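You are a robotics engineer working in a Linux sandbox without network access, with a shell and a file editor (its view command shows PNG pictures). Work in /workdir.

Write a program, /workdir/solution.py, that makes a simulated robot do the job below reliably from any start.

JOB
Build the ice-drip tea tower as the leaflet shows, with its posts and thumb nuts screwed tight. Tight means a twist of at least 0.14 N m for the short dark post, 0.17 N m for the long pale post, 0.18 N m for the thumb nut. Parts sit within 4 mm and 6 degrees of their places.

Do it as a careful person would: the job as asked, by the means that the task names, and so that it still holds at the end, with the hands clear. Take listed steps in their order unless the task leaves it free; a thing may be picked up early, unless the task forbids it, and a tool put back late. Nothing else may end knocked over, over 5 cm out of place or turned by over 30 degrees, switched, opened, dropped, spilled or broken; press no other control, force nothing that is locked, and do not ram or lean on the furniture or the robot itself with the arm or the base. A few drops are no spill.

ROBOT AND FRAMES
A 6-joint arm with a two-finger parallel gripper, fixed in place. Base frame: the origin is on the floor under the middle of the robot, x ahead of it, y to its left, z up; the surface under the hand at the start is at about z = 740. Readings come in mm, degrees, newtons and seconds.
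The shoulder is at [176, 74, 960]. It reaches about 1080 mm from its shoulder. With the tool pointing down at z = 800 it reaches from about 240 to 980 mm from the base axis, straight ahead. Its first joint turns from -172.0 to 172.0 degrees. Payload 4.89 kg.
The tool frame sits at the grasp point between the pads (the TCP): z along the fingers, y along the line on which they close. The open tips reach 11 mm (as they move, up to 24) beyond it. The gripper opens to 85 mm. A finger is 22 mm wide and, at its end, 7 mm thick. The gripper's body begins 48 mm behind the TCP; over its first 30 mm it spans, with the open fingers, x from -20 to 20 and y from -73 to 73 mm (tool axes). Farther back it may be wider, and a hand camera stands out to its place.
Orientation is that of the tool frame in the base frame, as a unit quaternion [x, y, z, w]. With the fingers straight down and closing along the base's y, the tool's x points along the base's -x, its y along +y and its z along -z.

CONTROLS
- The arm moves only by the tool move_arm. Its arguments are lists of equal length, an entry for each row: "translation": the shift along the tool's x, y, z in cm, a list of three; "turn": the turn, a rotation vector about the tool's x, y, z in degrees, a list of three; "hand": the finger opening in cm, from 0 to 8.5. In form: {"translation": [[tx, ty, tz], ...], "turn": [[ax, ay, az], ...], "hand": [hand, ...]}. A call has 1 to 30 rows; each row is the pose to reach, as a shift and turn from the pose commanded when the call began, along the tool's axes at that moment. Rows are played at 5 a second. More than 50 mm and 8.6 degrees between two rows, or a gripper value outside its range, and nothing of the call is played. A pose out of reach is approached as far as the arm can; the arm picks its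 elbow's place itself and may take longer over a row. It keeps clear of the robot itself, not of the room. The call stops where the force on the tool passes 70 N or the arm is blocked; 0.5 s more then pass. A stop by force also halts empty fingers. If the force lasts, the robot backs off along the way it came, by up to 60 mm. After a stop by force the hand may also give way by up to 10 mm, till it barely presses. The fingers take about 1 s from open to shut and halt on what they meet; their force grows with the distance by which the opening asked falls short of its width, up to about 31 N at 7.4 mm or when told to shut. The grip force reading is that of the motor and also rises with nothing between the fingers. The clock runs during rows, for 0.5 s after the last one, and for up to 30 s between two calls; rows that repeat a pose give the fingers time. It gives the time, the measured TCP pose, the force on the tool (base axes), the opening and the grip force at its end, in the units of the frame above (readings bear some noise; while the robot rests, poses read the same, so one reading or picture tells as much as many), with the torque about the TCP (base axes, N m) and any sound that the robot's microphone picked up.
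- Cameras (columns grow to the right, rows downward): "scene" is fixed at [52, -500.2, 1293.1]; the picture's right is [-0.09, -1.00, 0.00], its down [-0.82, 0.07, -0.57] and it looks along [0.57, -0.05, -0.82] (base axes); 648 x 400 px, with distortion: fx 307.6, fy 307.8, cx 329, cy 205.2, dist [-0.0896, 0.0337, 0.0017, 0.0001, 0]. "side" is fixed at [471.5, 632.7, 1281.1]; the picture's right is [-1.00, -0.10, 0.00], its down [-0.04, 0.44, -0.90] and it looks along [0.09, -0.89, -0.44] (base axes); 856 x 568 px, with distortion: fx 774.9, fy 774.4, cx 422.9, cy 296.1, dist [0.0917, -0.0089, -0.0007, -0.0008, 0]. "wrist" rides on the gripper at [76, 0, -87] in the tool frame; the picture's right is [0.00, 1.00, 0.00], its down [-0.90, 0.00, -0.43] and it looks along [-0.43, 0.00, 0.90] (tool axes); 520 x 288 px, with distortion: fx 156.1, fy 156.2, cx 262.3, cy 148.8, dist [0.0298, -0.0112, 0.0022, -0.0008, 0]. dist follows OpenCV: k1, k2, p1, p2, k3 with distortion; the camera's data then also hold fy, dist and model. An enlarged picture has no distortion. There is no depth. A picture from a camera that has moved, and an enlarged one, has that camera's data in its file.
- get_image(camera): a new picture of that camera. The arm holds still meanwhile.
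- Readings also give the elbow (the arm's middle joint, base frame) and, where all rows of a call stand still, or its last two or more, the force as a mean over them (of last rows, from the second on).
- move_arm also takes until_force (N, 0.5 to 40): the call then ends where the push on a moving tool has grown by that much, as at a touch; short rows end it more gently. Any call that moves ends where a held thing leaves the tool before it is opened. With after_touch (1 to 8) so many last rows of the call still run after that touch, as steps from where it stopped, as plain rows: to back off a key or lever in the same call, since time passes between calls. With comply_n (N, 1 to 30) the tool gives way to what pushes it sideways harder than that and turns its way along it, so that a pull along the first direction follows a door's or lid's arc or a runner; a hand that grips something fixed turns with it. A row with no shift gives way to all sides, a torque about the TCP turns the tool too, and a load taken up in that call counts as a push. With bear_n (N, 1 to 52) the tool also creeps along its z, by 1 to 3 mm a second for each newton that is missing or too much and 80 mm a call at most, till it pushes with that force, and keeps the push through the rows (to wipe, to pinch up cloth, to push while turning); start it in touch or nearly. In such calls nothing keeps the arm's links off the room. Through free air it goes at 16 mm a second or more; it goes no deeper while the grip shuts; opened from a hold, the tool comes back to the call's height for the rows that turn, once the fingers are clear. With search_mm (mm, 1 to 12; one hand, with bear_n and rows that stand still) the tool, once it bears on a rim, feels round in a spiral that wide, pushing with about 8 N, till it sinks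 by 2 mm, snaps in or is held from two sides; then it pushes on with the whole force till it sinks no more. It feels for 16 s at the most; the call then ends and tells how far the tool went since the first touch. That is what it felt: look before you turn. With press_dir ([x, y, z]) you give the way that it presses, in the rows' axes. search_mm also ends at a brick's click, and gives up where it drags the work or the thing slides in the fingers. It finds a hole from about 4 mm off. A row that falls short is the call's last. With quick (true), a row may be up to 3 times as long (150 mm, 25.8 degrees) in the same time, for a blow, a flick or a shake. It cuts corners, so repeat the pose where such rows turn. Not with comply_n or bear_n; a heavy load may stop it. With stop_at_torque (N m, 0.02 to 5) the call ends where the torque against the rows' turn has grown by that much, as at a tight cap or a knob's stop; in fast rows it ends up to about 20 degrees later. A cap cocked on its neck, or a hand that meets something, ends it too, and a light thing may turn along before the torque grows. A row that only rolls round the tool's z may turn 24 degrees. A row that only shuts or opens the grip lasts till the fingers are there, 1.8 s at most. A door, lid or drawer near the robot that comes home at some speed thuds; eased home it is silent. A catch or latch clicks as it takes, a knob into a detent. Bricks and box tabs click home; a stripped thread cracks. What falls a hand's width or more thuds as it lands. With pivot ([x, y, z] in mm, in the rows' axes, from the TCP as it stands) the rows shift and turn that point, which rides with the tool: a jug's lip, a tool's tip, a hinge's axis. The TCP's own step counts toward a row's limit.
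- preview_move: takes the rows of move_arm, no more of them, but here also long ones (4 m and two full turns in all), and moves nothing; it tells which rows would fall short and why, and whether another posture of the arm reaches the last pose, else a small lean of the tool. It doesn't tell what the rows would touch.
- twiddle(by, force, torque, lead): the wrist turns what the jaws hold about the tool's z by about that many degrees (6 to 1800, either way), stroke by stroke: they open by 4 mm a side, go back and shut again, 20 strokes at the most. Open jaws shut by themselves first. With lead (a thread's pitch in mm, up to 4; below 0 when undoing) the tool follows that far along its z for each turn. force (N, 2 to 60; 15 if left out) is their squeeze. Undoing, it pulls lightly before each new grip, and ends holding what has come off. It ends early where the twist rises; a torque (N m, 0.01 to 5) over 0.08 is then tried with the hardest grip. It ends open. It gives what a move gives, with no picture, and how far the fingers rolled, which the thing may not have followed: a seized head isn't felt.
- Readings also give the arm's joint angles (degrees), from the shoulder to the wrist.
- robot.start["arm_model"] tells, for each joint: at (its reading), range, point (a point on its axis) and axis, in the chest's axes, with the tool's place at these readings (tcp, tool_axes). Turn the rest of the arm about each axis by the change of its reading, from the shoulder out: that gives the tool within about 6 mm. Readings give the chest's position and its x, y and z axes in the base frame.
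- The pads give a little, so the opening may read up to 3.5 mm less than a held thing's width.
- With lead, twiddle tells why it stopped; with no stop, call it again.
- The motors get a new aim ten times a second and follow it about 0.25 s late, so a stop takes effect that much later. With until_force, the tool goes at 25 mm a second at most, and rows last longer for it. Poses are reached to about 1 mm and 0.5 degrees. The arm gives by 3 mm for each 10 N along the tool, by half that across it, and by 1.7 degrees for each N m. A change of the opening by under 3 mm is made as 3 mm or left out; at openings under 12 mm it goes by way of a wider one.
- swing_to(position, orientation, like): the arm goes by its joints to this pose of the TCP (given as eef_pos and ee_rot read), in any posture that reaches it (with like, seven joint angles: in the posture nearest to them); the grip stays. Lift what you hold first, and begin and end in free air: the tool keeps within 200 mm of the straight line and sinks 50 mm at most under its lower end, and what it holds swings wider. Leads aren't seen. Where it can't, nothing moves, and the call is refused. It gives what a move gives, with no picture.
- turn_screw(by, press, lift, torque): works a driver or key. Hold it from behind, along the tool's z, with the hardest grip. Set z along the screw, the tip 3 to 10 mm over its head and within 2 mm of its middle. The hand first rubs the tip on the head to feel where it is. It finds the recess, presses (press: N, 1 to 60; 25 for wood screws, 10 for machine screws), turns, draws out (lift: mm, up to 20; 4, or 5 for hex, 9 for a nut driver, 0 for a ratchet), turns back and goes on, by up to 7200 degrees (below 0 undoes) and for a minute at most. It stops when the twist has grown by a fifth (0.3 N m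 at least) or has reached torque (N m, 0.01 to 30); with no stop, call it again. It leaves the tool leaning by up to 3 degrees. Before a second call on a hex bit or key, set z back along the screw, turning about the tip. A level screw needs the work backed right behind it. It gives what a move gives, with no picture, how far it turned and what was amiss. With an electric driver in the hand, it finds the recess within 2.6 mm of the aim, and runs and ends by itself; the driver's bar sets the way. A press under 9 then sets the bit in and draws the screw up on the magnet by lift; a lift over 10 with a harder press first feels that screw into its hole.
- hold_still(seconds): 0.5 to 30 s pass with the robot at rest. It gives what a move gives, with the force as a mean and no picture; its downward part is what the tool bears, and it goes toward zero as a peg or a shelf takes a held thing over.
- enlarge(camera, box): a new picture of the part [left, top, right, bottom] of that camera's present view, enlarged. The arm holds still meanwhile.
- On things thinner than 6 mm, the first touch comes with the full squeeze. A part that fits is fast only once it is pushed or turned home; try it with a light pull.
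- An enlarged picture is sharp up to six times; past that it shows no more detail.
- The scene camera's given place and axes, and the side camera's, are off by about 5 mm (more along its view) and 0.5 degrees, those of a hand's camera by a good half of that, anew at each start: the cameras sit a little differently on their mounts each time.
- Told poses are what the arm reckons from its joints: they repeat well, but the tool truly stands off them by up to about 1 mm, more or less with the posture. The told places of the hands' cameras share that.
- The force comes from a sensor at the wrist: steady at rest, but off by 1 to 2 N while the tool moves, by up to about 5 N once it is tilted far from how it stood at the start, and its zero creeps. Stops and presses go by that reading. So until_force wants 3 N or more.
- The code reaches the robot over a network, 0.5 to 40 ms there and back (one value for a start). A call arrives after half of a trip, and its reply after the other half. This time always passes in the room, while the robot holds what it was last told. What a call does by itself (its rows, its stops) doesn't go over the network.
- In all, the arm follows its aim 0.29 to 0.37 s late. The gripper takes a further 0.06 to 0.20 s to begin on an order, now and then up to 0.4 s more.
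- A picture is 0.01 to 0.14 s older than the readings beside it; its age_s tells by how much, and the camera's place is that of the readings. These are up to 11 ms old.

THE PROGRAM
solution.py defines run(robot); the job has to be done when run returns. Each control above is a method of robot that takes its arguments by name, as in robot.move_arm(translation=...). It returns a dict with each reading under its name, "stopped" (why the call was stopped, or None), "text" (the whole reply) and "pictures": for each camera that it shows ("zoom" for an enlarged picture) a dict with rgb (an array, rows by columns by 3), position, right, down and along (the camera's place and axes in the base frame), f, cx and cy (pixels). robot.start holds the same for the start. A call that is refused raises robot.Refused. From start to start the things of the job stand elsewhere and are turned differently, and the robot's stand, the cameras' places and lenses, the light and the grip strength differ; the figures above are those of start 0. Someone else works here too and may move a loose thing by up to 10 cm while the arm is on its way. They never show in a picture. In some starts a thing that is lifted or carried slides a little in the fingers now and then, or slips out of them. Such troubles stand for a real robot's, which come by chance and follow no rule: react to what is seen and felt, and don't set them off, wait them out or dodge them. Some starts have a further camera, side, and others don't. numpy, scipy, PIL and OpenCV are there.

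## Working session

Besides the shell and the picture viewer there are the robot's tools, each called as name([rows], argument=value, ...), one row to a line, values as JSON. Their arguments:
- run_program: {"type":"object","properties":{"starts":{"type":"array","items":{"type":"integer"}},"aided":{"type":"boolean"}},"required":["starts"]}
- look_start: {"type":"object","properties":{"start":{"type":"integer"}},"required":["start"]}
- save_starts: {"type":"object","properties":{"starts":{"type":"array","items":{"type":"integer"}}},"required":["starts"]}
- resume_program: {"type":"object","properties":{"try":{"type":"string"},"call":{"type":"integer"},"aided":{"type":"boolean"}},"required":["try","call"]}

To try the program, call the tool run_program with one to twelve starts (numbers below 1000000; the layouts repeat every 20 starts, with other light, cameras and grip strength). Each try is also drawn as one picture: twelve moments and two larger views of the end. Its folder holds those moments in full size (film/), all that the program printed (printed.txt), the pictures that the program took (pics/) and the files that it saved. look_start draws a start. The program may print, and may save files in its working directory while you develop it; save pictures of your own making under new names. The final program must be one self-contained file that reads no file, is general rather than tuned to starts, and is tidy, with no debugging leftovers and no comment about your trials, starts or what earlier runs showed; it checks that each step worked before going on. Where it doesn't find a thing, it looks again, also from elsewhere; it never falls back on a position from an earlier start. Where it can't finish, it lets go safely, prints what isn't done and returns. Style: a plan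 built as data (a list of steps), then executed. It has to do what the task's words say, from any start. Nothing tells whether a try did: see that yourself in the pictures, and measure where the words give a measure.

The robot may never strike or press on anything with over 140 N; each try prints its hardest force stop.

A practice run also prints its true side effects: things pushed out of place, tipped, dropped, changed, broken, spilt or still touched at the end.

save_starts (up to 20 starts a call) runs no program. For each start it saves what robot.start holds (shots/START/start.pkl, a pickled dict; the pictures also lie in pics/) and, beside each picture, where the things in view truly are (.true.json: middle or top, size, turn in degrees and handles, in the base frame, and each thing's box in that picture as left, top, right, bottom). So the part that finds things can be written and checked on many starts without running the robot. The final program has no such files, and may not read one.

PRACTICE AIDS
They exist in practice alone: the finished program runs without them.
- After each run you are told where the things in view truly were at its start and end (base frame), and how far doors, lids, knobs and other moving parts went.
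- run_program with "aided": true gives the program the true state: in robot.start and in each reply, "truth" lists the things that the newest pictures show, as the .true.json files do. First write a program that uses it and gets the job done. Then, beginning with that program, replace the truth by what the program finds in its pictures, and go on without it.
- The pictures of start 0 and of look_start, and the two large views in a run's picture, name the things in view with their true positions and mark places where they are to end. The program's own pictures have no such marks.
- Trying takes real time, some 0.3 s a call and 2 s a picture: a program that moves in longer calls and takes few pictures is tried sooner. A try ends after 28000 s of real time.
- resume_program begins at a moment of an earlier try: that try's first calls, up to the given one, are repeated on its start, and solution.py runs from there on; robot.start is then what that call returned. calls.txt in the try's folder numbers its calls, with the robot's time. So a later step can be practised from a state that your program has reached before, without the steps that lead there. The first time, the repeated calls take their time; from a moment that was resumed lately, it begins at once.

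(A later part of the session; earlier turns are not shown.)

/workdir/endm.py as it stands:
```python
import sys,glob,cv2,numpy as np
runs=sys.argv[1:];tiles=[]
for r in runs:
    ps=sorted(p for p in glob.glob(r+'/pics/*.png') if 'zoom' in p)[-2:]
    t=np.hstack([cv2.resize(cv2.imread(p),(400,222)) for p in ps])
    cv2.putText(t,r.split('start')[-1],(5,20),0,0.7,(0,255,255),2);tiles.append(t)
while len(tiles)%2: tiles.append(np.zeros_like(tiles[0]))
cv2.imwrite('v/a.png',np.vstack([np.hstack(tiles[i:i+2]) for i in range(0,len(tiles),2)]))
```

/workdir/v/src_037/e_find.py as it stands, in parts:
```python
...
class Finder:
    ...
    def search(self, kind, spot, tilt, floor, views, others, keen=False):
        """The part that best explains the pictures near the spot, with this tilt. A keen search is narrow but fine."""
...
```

run_program(starts=[249,255,258,259,242,245,256,257])

```text
start 249: the program ran to its end; ended at 1451 s after 556 calls; force stops 0; side effects: none; picture: runs/038_start249/film.png
truly, at the start (base frame, mm): tower base middle [629.0, -285.0, 757.0], turned 54.0 degrees; glass beaker middle [453.0, -387.0, 773.0], turned 62.0 degrees; tower shelf middle [831.0, -91.0, 757.0], turned -131.0 degrees; seat ring middle [670.0, -522.0, 749.0], turned -32.0 degrees; tower shelf middle [899.0, -150.0, 757.0], turned -131.0 degrees; seat ring middle [260.0, -343.0, 749.0], turned -173.0 degrees; leaf funnel middle [244.0, -578.0, 776.0], turned 52.0 degrees; leaf basket middle [359.0, -478.0, 758.0], turned 105.0 degrees; drip plate middle [387.0, -326.0, 748.0], turned -30.0 degrees; ice funnel middle [571.0, -656.0, 786.0], turned 116.0 degrees; funnel lid middle [378.0, -747.0, 748.0], turned 149.0 degrees; valve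 needle middle [367.0, -623.0, 796.0], turned -136.0 degrees; short dark post middle [630.0, 30.0, 752.0], turned -134.0 degrees; long pale post middle [588.0, -68.0, 797.0], turned -109.0 degrees; thumb nut middle [553.0, -103.0, 748.0], turned 140.0 degrees; short dark post middle [725.0, -81.0, 752.0], turned 59.0 degrees
truly, at the end (base frame, mm): tower base middle [629.0, -287.0, 757.0], turned 52.0 degrees; glass beaker middle [629.0, -287.0, 791.0], turned 38.0 degrees; tower shelf middle [629.0, -287.0, 951.0], turned 51.0 degrees; seat ring middle [630.0, -286.0, 852.0], turned -60.0 degrees; tower shelf middle [630.0, -287.0, 847.0], turned 51.0 degrees; seat ring middle [629.0, -287.0, 956.0], turned -138.0 degrees; leaf funnel middle [629.0, -286.0, 871.0], turned 56.0 degrees; leaf basket middle [630.0, -287.0, 897.0], turned 95.0 degrees; drip plate middle [630.0, -286.0, 916.0], turned -53.0 degrees; ice funnel middle [630.0, -287.0, 985.0], turned 145.0 degrees; funnel lid middle [630.0, -287.0, 1032.0], turned 162.0 degrees; valve needle middle [629.0, -287.0, 1008.0], turned -96.0 degrees; short dark post middle [583.0, -346.0, 813.0], turned -83.0 degrees; long pale post middle [583.0, -346.0, 909.0], turned -163.0 degrees; thumb nut middle [583.0, -346.0, 964.0], turned 94.0 degrees; short dark post middle [676.0, -228.0, 813.0], turned 112.0 degrees
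The tower is built, its posts and nuts screwed tight.

start 255: the program ran to its end; ended at 1602 s after 581 calls; force stops 0; side effects: none; picture: runs/038_start255/film.png
truly, at the start (base frame, mm): tower base middle [580.0, -394.0, 757.0], turned -137.0 degrees; glass beaker middle [487.0, -332.0, 773.0], turned -143.0 degrees; tower shelf middle [801.0, -226.0, 757.0], turned -141.0 degrees; seat ring middle [525.0, -252.0, 749.0], turned 170.0 degrees; tower shelf middle [858.0, -296.0, 757.0], turned -141.0 degrees; seat ring middle [328.0, -594.0, 749.0], turned -6.0 degrees; leaf funnel middle [548.0, -630.0, 764.0], turned 120.0 degrees; leaf basket middle [354.0, -778.0, 758.0], turned -114.0 degrees; drip plate middle [463.0, -811.0, 748.0], turned -171.0 degrees; ice funnel middle [626.0, -722.0, 786.0], turned -137.0 degrees; funnel lid middle [321.0, -402.0, 748.0], turned 84.0 degrees; valve needle middle [395.0, -710.0, 796.0], turned -132.0 degrees; short dark post middle [629.0, -76.0, 752.0], turned 52.0 degrees; long pale post middle [698.0, -210.0, 797.0], turned -116.0 degrees; thumb nut middle [652.0, -492.0, 748.0], turned 115.0 degrees; short dark post middle [979.0, -78.0, 752.0], turned -46.0 degrees
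truly, at the end (base frame, mm): tower base middle [580.0, -393.0, 757.0], turned -138.0 degrees; glass beaker middle [580.0, -393.0, 791.0], turned 177.0 degrees; tower shelf middle [580.0, -392.0, 951.0], turned 42.0 degrees; seat ring middle [580.0, -392.0, 956.0], turned 166.0 degrees; tower shelf middle [579.0, -393.0, 847.0], turned 42.0 degrees; seat ring middle [580.0, -393.0, 852.0], turned -18.0 degrees; leaf funnel middle [580.0, -394.0, 871.0], turned 97.0 degrees; leaf basket middle [580.0, -394.0, 897.0], turned -123.0 degrees; drip plate middle [580.0, -394.0, 916.0], turned 160.0 degrees; ice funnel middle [581.0, -392.0, 985.0], turned -118.0 degrees; funnel lid middle [580.0, -392.0, 1032.0], turned 108.0 degrees; valve needle middle [580.0, -393.0, 1008.0], turned -101.0 degrees; short dark post middle [524.0, -444.0, 813.0], turned 87.0 degrees; long pale post middle [524.0, -444.0, 909.0], turned -173.0 degrees; thumb nut middle [635.0, -342.0, 964.0], turned 102.0 degrees; short dark post middle [635.0, -342.0, 813.0], turned 102.0 degrees
The tower is built, its posts and nuts screwed tight.

start 258: the program ran to its end; ended at 1417 s after 517 calls; force stops 0; side effects: none; picture: runs/038_start258/film.png
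truly, at the start (base frame, mm): tower base middle [469.0, -444.0, 757.0], turned -144.0 degrees; glass beaker middle [371.0, -721.0, 773.0], turned 64.0 degrees; tower shelf middle [629.0, -208.0, 757.0], turned -131.0 degrees; seat ring middle [227.0, -488.0, 749.0], turned 64.0 degrees; tower shelf middle [697.0, -267.0, 757.0], turned -131.0 degrees; seat ring middle [238.0, -593.0, 749.0], turned 39.0 degrees; leaf funnel middle [493.0, -640.0, 776.0], turned 40.0 degrees; leaf basket middle [141.0, -449.0, 758.0], turned -81.0 degrees; drip plate middle [297.0, -443.0, 748.0], turned 141.0 degrees; ice funnel middle [491.0, -796.0, 786.0], turned 113.0 degrees; funnel lid middle [88.0, -662.0, 748.0], turned 48.0 degrees; valve needle middle [217.0, -745.0, 796.0], turned -135.0 degrees; short dark post middle [386.0, -299.0, 752.0], turned -78.0 degrees; long pale post middle [525.0, -294.0, 797.0], turned -152.0 degrees; thumb nut middle [278.0, -344.0, 748.0], turned 135.0 degrees; short dark post middle [468.0, -202.0, 752.0], turned -90.0 degrees
truly, at the end (base frame, mm): tower base middle [469.0, -444.0, 757.0], turned -144.0 degrees; glass beaker middle [469.0, -445.0, 791.0], turned 47.0 degrees; tower shelf middle [468.0, -444.0, 951.0], turned 36.0 degrees; seat ring middle [469.0, -444.0, 956.0], turned 95.0 degrees; tower shelf middle [469.0, -444.0, 847.0], turned 36.0 degrees; seat ring middle [468.0, -444.0, 852.0], turned 29.0 degrees; leaf funnel middle [467.0, -444.0, 871.0], turned 13.0 degrees; leaf basket middle [467.0, -444.0, 897.0], turned -85.0 degrees; drip plate middle [468.0, -443.0, 916.0], turned 118.0 degrees; ice funnel middle [469.0, -445.0, 985.0], turned 136.0 degrees; funnel lid middle [469.0, -445.0, 1032.0], turned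 97.0 degrees; valve needle middle [470.0, -445.0, 1008.0], turned -96.0 degrees; short dark post middle [408.0, -488.0, 813.0], turned -99.0 degrees; long pale post middle [408.0, -488.0, 909.0], turned -172.0 degrees; thumb nut middle [408.0, -488.0, 964.0], turned 123.0 degrees; short dark post middle [529.0, -400.0, 813.0], turned -84.0 degrees
The tower is built, its posts and nuts screwed tight.

start 259: the program ran to its end; ended at 1489 s after 604 calls; force stops 0; side effects: none; picture: runs/038_start259/film.png
truly, at the start (base frame, mm): tower base middle [472.0, -366.0, 757.0], turned 58.0 degrees; glass beaker middle [430.0, -639.0, 773.0], turned 57.0 degrees; tower shelf middle [699.0, -163.0, 757.0], turned -143.0 degrees; seat ring middle [116.0, -424.0, 749.0], turned 41.0 degrees; tower shelf middle [752.0, -235.0, 757.0], turned -143.0 degrees; seat ring middle [241.0, -448.0, 749.0], turned 160.0 degrees; leaf funnel middle [659.0, -389.0, 776.0], turned 161.0 degrees; leaf basket middle [208.0, -524.0, 758.0], turned 128.0 degrees; drip plate middle [285.0, -313.0, 748.0], turned -26.0 degrees; ice funnel middle [45.0, -533.0, 786.0], turned 146.0 degrees; funnel lid middle [315.0, -750.0, 748.0], turned -166.0 degrees; valve needle middle [252.0, -639.0, 796.0], turned -135.0 degrees; short dark post middle [479.0, -118.0, 752.0], turned 179.0 degrees; long pale post middle [577.0, -32.0, 797.0], turned -172.0 degrees; thumb nut middle [392.0, -165.0, 748.0], turned 131.0 degrees; short dark post middle [368.0, -262.0, 752.0], turned -77.0 degrees
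truly, at the end (base frame, mm): tower base middle [472.0, -365.0, 757.0], turned 59.0 degrees; glass beaker middle [472.0, -364.0, 791.0], turned 55.0 degrees; tower shelf middle [472.0, -364.0, 951.0], turned 58.0 degrees; seat ring middle [472.0, -364.0, 956.0], turned 76.0 degrees; tower shelf middle [472.0, -365.0, 847.0], turned 58.0 degrees; seat ring middle [472.0, -365.0, 852.0], turned 167.0 degrees; leaf funnel middle [472.0, -365.0, 871.0], turned 132.0 degrees; leaf basket middle [472.0, -365.0, 897.0], turned 140.0 degrees; drip plate middle [472.0, -365.0, 916.0], turned -34.0 degrees; ice funnel middle [472.0, -364.0, 985.0], turned 161.0 degrees; funnel lid middle [471.0, -363.0, 1032.0], turned -141.0 degrees; valve needle middle [472.0, -364.0, 1008.0], turned -108.0 degrees; short dark post middle [511.0, -301.0, 813.0], turned -16.0 degrees; long pale post middle [433.0, -429.0, 909.0], turned 135.0 degrees; thumb nut middle [433.0, -429.0, 964.0], turned 92.0 degrees; short dark post middle [433.0, -429.0, 813.0], turned 89.0 degrees
upper shelf: the shelf does not sit in its place
The tower is built, its posts and nuts screwed tight.

start 242: the program ran to its end; ended at 1402 s after 499 calls; force stops 0; side effects: none; picture: runs/038_start242/film.png
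truly, at the start (base frame, mm): tower base middle [425.0, -420.0, 757.0], turned 142.0 degrees; glass beaker middle [512.0, -686.0, 773.0], turned -17.0 degrees; tower shelf middle [667.0, -230.0, 757.0], turned -128.0 degrees; seat ring middle [529.0, -307.0, 749.0], turned 15.0 degrees; tower shelf middle [738.0, -285.0, 757.0], turned -128.0 degrees; seat ring middle [326.0, -564.0, 749.0], turned -77.0 degrees; leaf funnel middle [261.0, -462.0, 776.0], turned -161.0 degrees; leaf basket middle [243.0, -813.0, 758.0], turned 39.0 degrees; drip plate middle [204.0, -550.0, 748.0], turned 40.0 degrees; ice funnel middle [354.0, -825.0, 786.0], turned 106.0 degrees; funnel lid middle [131.0, -737.0, 748.0], turned 105.0 degrees; valve needle middle [298.0, -723.0, 796.0], turned -135.0 degrees; short dark post middle [598.0, -542.0, 752.0], turned 147.0 degrees; long pale post middle [449.0, -168.0, 797.0], turned -130.0 degrees; thumb nut middle [127.0, -516.0, 748.0], turned -1.0 degrees; short dark post middle [728.0, -460.0, 752.0], turned -160.0 degrees
truly, at the end (base frame, mm): tower base middle [425.0, -420.0, 757.0], turned 142.0 degrees; glass beaker middle [426.0, -419.0, 791.0], turned -13.0 degrees; tower shelf middle [425.0, -420.0, 951.0], turned 142.0 degrees; seat ring middle [425.0, -419.0, 956.0], turned -5.0 degrees; tower shelf middle [425.0, -419.0, 847.0], turned 142.0 degrees; seat ring middle [426.0, -419.0, 852.0], turned -81.0 degrees; leaf funnel middle [425.0, -419.0, 871.0], turned -148.0 degrees; leaf basket middle [425.0, -419.0, 897.0], turned 34.0 degrees; drip plate middle [425.0, -419.0, 916.0], turned 63.0 degrees; ice funnel middle [425.0, -419.0, 985.0], turned 124.0 degrees; funnel lid middle [426.0, -419.0, 1032.0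], turned 136.0 degrees; valve needle middle [426.0, -419.0, 1008.0], turned -116.0 degrees; short dark post middle [485.0, -465.0, 813.0], turned -143.0 degrees; long pale post middle [485.0, -465.0, 909.0], turned -164.0 degrees; thumb nut middle [366.0, -374.0, 964.0], turned 6.0 degrees; short dark post middle [366.0, -374.0, 813.0], turned 83.0 degrees
The tower is built, its posts and nuts screwed tight.

start 245: the program ran to its end; ended at 1568 s after 634 calls; force stops 0; side effects: none; picture: runs/038_start245/film.png
truly, at the start (base frame, mm): tower base middle [537.0, -362.0, 757.0], turned -134.0 degrees; glass beaker middle [598.0, -161.0, 773.0], turned 162.0 degrees; tower shelf middle [812.0, -146.0, 757.0], turned -162.0 degrees; seat ring middle [687.0, -399.0, 749.0], turned 88.0 degrees; tower shelf middle [840.0, -232.0, 757.0], turned -162.0 degrees; seat ring middle [228.0, -416.0, 749.0], turned 56.0 degrees; leaf funnel middle [664.0, -551.0, 776.0], turned -5.0 degrees; leaf basket middle [374.0, -430.0, 758.0], turned -113.0 degrees; drip plate middle [186.0, -484.0, 748.0], turned -146.0 degrees; ice funnel middle [284.0, -532.0, 786.0], turned 77.0 degrees; funnel lid middle [321.0, -352.0, 748.0], turned -175.0 degrees; valve needle middle [364.0, -718.0, 796.0], turned -126.0 degrees; short dark post middle [554.0, -91.0, 752.0], turned 15.0 degrees; long pale post middle [697.0, -100.0, 797.0], turned -103.0 degrees; thumb nut middle [745.0, -65.0, 748.0], turned 102.0 degrees; short dark post middle [683.0, -23.0, 752.0], turned -139.0 degrees
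truly, at the end (base frame, mm): tower base middle [537.0, -361.0, 757.0], turned -135.0 degrees; glass beaker middle [537.0, -360.0, 791.0], turned 103.0 degrees; tower shelf middle [538.0, -361.0, 951.0], turned 45.0 degrees; seat ring middle [538.0, -360.0, 852.0], turned 29.0 degrees; tower shelf middle [537.0, -361.0, 847.0], turned 45.0 degrees; seat ring middle [538.0, -360.0, 956.0], turned 94.0 degrees; leaf funnel middle [538.0, -360.0, 871.0], turned -37.0 degrees; leaf basket middle [539.0, -361.0, 897.0], turned -165.0 degrees; drip plate middle [540.0, -361.0, 916.0], turned -160.0 degrees; ice funnel middle [538.0, -360.0, 985.0], turned 113.0 degrees; funnel lid middle [539.0, -360.0, 1032.0], turned -151.0 degrees; valve needle middle [539.0, -360.0, 1008.0], turned -81.0 degrees; short dark post middle [484.0, -414.0, 813.0], turned -89.0 degrees; long pale post middle [484.0, -414.0, 909.0], turned -164.0 degrees; thumb nut middle [590.0, -308.0, 964.0], turned 57.0 degrees; short dark post middle [590.0, -308.0, 813.0], turned 105.0 degrees
first pale post: the pale post does not sit in the fingers as it was taken
The tower is built, its posts and nuts screwed tight.

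start 256: the program ran to its end; ended at 1529 s after 563 calls; force stops 0; side effects: none; picture: runs/038_start256/film.png
truly, at the start (base frame, mm): tower base middle [547.0, -465.0, 757.0], turned -142.0 degrees; glass beaker middle [223.0, -611.0, 773.0], turned 18.0 degrees; tower shelf middle [724.0, -271.0, 757.0], turned -138.0 degrees; seat ring middle [512.0, -317.0, 749.0], turned -166.0 degrees; tower shelf middle [784.0, -338.0, 757.0], turned -138.0 degrees; seat ring middle [142.0, -667.0, 749.0], turned 8.0 degrees; leaf funnel middle [334.0, -569.0, 776.0], turned 129.0 degrees; leaf basket middle [579.0, -631.0, 758.0], turned 154.0 degrees; drip plate middle [366.0, -444.0, 748.0], turned -21.0 degrees; ice funnel middle [513.0, -807.0, 768.0], turned -149.0 degrees; funnel lid middle [299.0, -695.0, 748.0], turned 159.0 degrees; valve needle middle [331.0, -795.0, 796.0], turned -145.0 degrees; short dark post middle [815.0, -447.0, 752.0], turned -134.0 degrees; long pale post middle [589.0, -250.0, 797.0], turned -167.0 degrees; thumb nut middle [674.0, -615.0, 748.0], turned 85.0 degrees; short dark post middle [679.0, -102.0, 752.0], turned 127.0 degrees
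truly, at the end (base frame, mm): tower base middle [546.0, -464.0, 757.0], turned -142.0 degrees; glass beaker middle [547.0, -464.0, 791.0], turned 4.0 degrees; tower shelf middle [547.0, -464.0, 951.0], turned 37.0 degrees; seat ring middle [546.0, -464.0, 956.0], turned -169.0 degrees; tower shelf middle [547.0, -464.0, 847.0], turned 37.0 degrees; seat ring middle [547.0, -464.0, 852.0], turned 7.0 degrees; leaf funnel middle [547.0, -463.0, 871.0], turned 110.0 degrees; leaf basket middle [547.0, -464.0, 897.0], turned 122.0 degrees; drip plate middle [547.0, -463.0, 916.0], turned -48.0 degrees; ice funnel middle [546.0, -464.0, 985.0], turned -2.0 degrees; funnel lid middle [547.0, -464.0, 1032.0], turned -167.0 degrees; valve needle middle [547.0, -463.0, 1008.0], turned -111.0 degrees; short dark post middle [487.0, -510.0, 813.0], turned -97.0 degrees; long pale post middle [487.0, -510.0, 909.0], turned 129.0 degrees; thumb nut middle [606.0, -418.0, 964.0], turned 78.0 degrees; short dark post middle [606.0, -418.0, 813.0], turned -83.0 degrees
The tower is built, its posts and nuts screwed tight.

start 257: the program ran to its end; ended at 1493 s after 563 calls; force stops 0; side effects: none; picture: runs/038_start257/film.png
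truly, at the start (base frame, mm): tower base middle [609.0, -383.0, 757.0], turned -132.0 degrees; glass beaker middle [696.0, -531.0, 773.0], turned -179.0 degrees; tower shelf middle [767.0, -218.0, 757.0], turned -124.0 degrees; seat ring middle [367.0, -378.0, 749.0], turned 95.0 degrees; tower shelf middle [842.0, -268.0, 757.0], turned -124.0 degrees; seat ring middle [231.0, -493.0, 749.0], turned -167.0 degrees; leaf funnel middle [567.0, -687.0, 764.0], turned -133.0 degrees; leaf basket middle [644.0, -621.0, 758.0], turned 117.0 degrees; drip plate middle [308.0, -613.0, 748.0], turned -5.0 degrees; ice funnel middle [348.0, -473.0, 786.0], turned 127.0 degrees; funnel lid middle [458.0, -806.0, 748.0], turned -70.0 degrees; valve needle middle [393.0, -710.0, 796.0], turned -135.0 degrees; short dark post middle [632.0, -118.0, 752.0], turned -164.0 degrees; long pale post middle [571.0, -163.0, 797.0], turned -138.0 degrees; thumb nut middle [534.0, -241.0, 748.0], turned 167.0 degrees; short dark post middle [972.0, -122.0, 752.0], turned 131.0 degrees
truly, at the end (base frame, mm): tower base middle [609.0, -383.0, 757.0], turned -133.0 degrees; glass beaker middle [609.0, -383.0, 791.0], turned 148.0 degrees; tower shelf middle [609.0, -383.0, 951.0], turned -133.0 degrees; seat ring middle [609.0, -383.0, 956.0], turned 120.0 degrees; tower shelf middle [609.0, -383.0, 847.0], turned 47.0 degrees; seat ring middle [609.0, -383.0, 852.0], turned -169.0 degrees; leaf funnel middle [609.0, -382.0, 871.0], turned -38.0 degrees; leaf basket middle [609.0, -383.0, 897.0], turned 90.0 degrees; drip plate middle [609.0, -383.0, 916.0], turned -10.0 degrees; ice funnel middle [609.0, -383.0, 985.0], turned 157.0 degrees; funnel lid middle [609.0, -383.0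, 1032.0], turned -19.0 degrees; valve needle middle [609.0, -383.0, 1008.0], turned -98.0 degrees; short dark post middle [558.0, -438.0, 813.0], turned 92.0 degrees; long pale post middle [558.0, -438.0, 909.0], turned -161.0 degrees; thumb nut middle [558.0, -438.0, 964.0], turned 136.0 degrees; short dark post middle [659.0, -328.0, 813.0], turned 47.0 degrees
The tower is built, its posts and nuts screwed tight.
```

```bash
cd /workdir; python3 endm.py runs/038_start2*; cat sh.py; head -5 runs/038_start259/calls.txt; wc -l runs/038_start259/calls.txt; grep -n "twiddle" runs/038_start259/calls.txt | cut -c1-150; echo; grep -n "twiddle" runs/038_start245/calls.txt | cut -c1-150
```

```text
from dev import *
a=sys.argv[2:];ov='-n' not in a;a=[x for x in a if x!='-n'];cols=2 if len(a)<=6 else 3
show(sys.argv[1],[int(x) for x in a],cols=cols,w=1600//cols,overlay=ov)
1 1.0 s move_arm
2 3.6 s move_arm
3 3.6 s enlarge
4 5.3 s move_arm
5 5.3 s enlarge
604 runs/038_start259/calls.txt
76:76 166.4 s twiddle
78:78 183.4 s twiddle
120:120 308.8 s twiddle
122:122 325.8 s twiddle
194:194 491.4 s twiddle
196:196 511.4 s twiddle
224:224 613.5 s twiddle
226:226 631.7 s twiddle
465:465 1051.2 s twiddle
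467:467 1119.9 s twiddle
469:469 1139.5 s twiddle
497:497 1238.2 s twiddle
499:499 1308.2 s twiddle
501:501 1327.2 s twiddle

102:102 215.0 s twiddle
104:104 232.2 s twiddle
176:176 410.5 s twiddle
178:178 427.7 s twiddle
320:320 690.2 s twiddle
322:322 708.9 s twiddle
353:353 827.6 s twiddle
355:355 849.0 s twiddle
499:499 1126.0 s twiddle
501:501 1197.4 s twiddle
503:503 1217.1 s twiddle
530:530 1319.4 s twiddle
532:532 1388.8 s twiddle
534:534 1408.1 s twiddle
```

View /workdir/v/a.png

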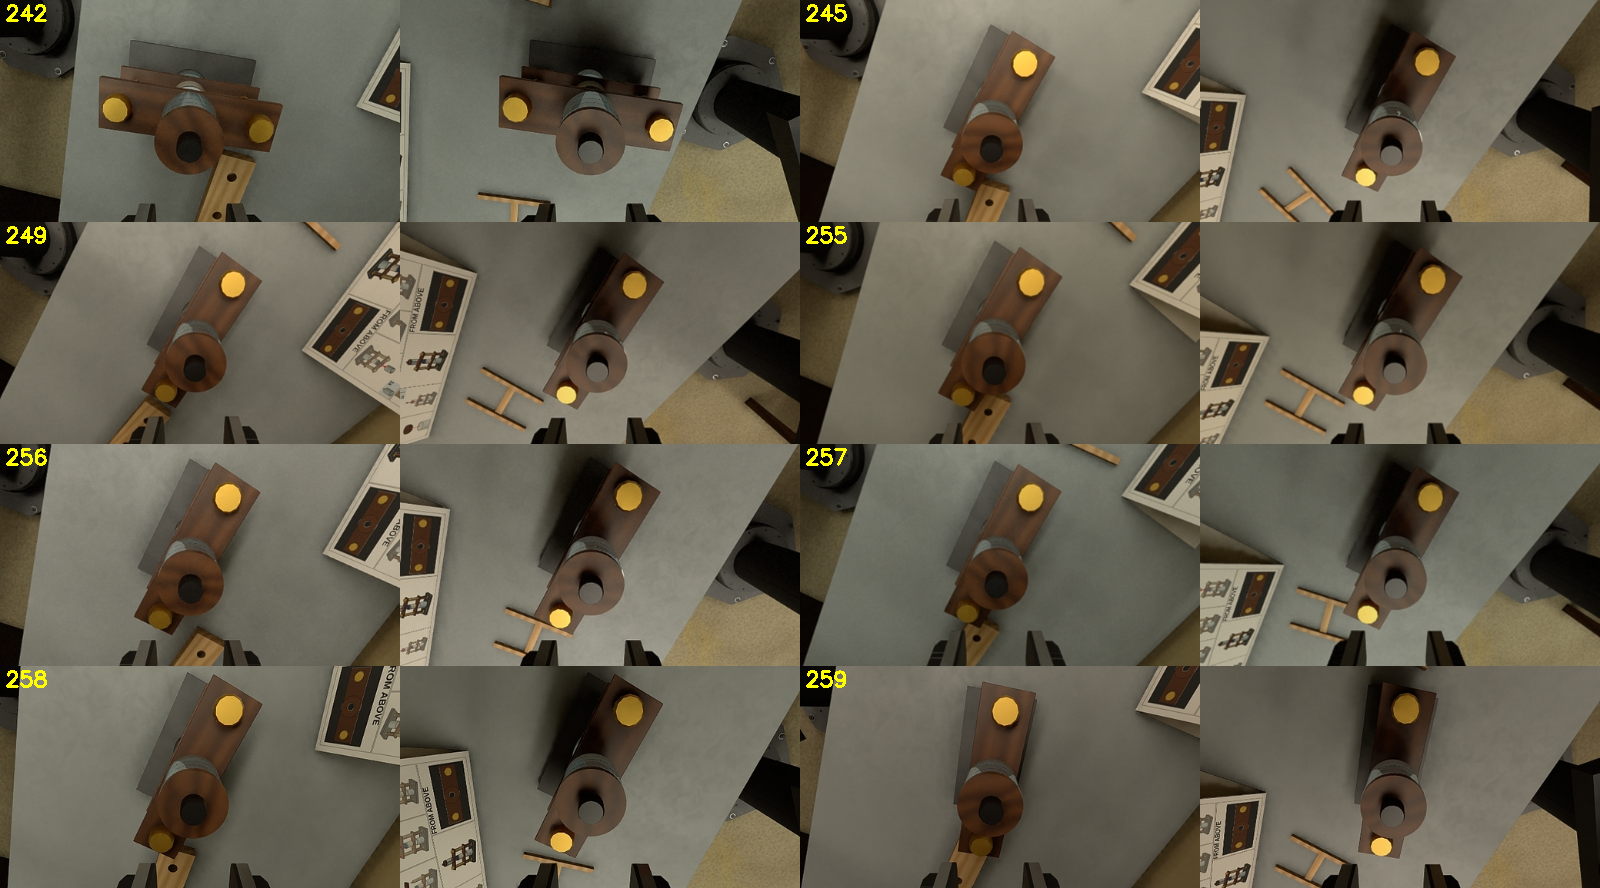

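```bash
cd /workdir && cat > /tmp/ev.py <<'E'
import glob,cv2,numpy as np,sys,re
run,lo,hi,out=sys.argv[1],int(sys.argv[2]),int(sys.argv[3]),sys.argv[4]
ps=sorted((int(re.search(r'(\d+)_zoom',p).group(1)),p) for p in glob.glob(run+'/pics/*_zoom.png'))
ps=[x for x in ps if lo<=x[0]<=hi][:20]
T=[]
for n,p in ps:
    t=cv2.resize(cv2.imread(p),(400,222));cv2.putText(t,str(n),(5,20),0,0.7,(0,255,255),2);T.append(t)
while len(T)%4:T.append(np.zeros_like(T[0]))
cv2.imwrite(out,np.vstack([np.hstack(T[i:i+4]) for i in range(0,len(T),4)]))
print([n for n,_ in ps])
E
ls runs/038_start259/pics | tail -2; python3 /tmp/ev.py runs/038_start259 385 440 v/b.png; python3 /tmp/ev.py runs/038_start245 255 300 v/c.png
```

```text
647_zoom.json
647_zoom.png
[386, 389, 394, 397, 400, 402, 404, 406, 408, 410, 412, 414, 416, 418, 420, 422, 424, 426, 428, 430]
[255, 258, 263, 266, 269, 271, 273, 278, 280, 287, 291, 293, 295, 297, 299]
```

View /workdir/v/b.png

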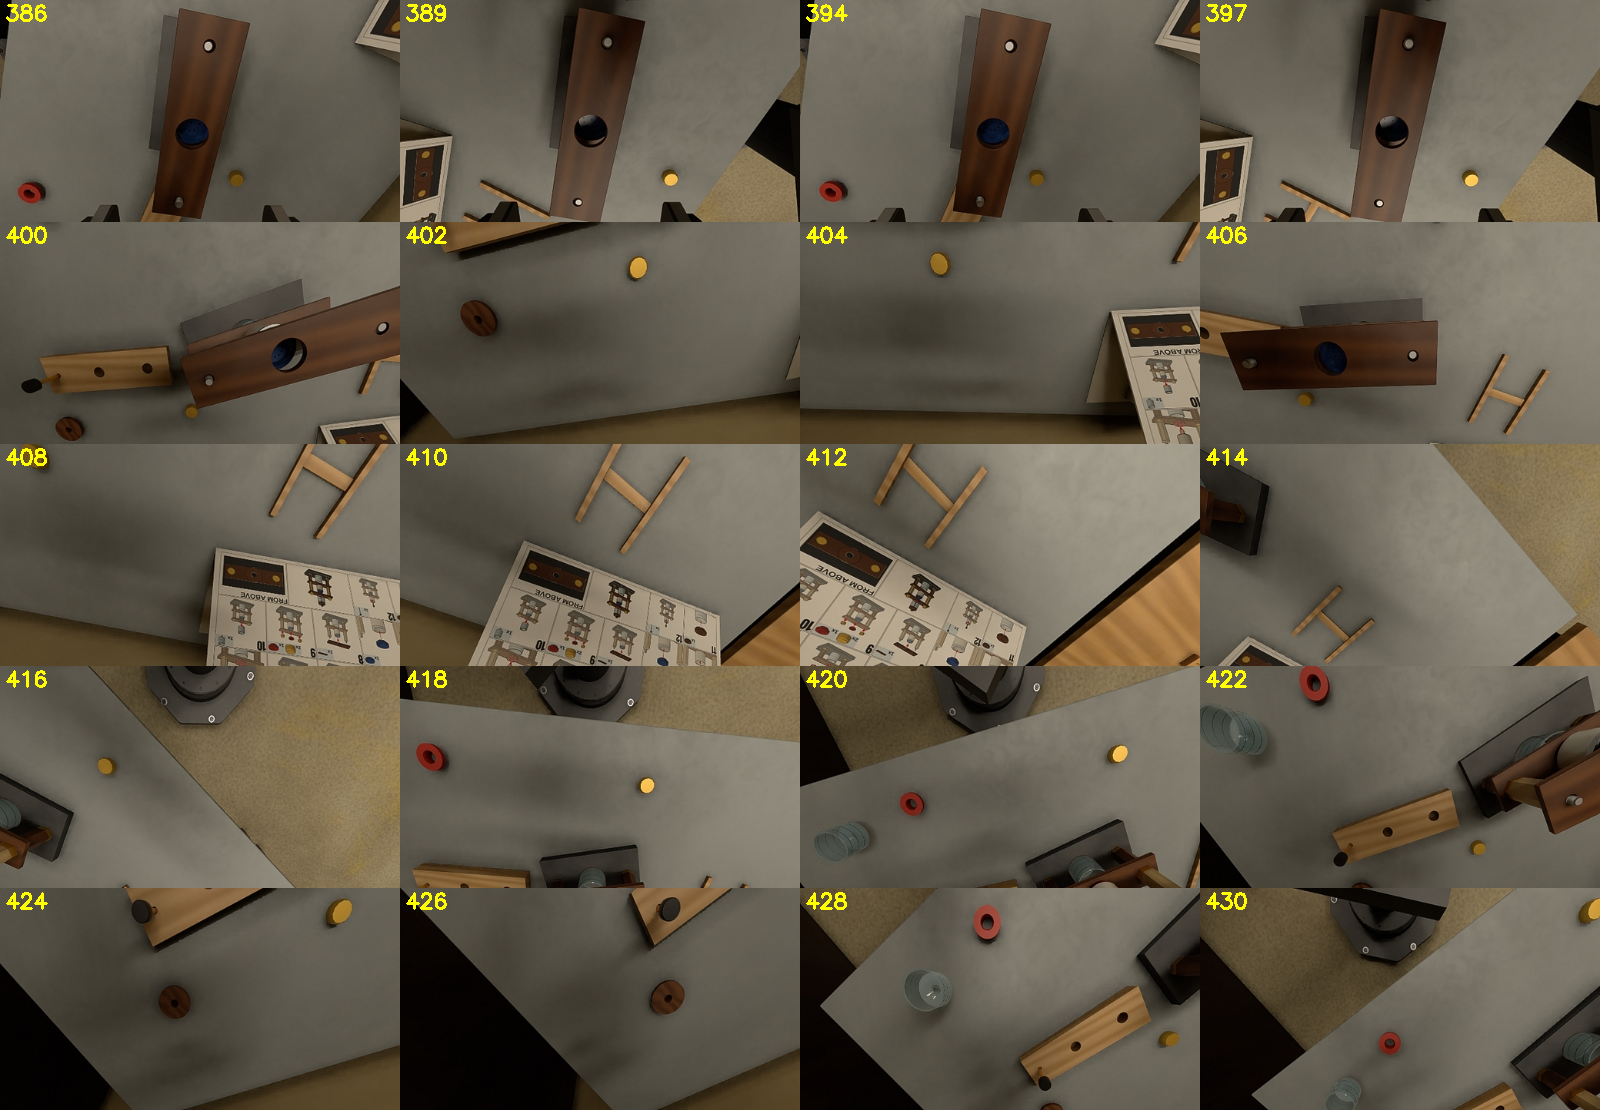

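View /workdir/v/c.png

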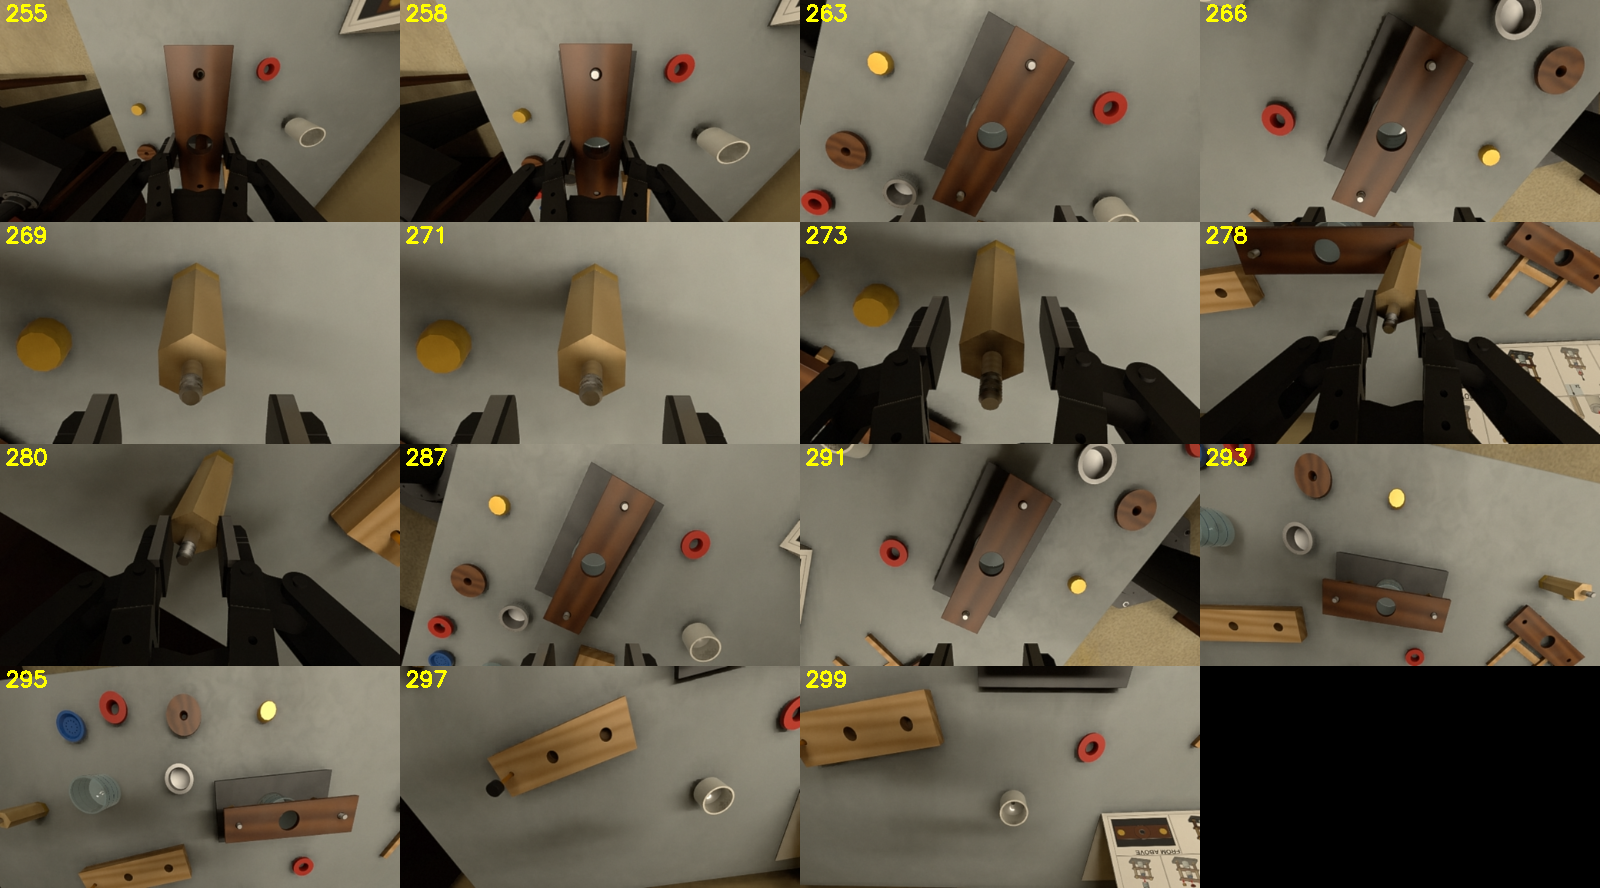

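```bash
cd /workdir; cmp solution.py runs/038_start257/solution.py && cmp solution.py runs/037_start221/solution.py && echo "solution.py is the version tried"; grep -nE "open\(|pickle|truth|imread|imwrite" solution.py; python3 -m py_compile solution.py && echo ok
```

```text
solution.py is the version tried
ok
```

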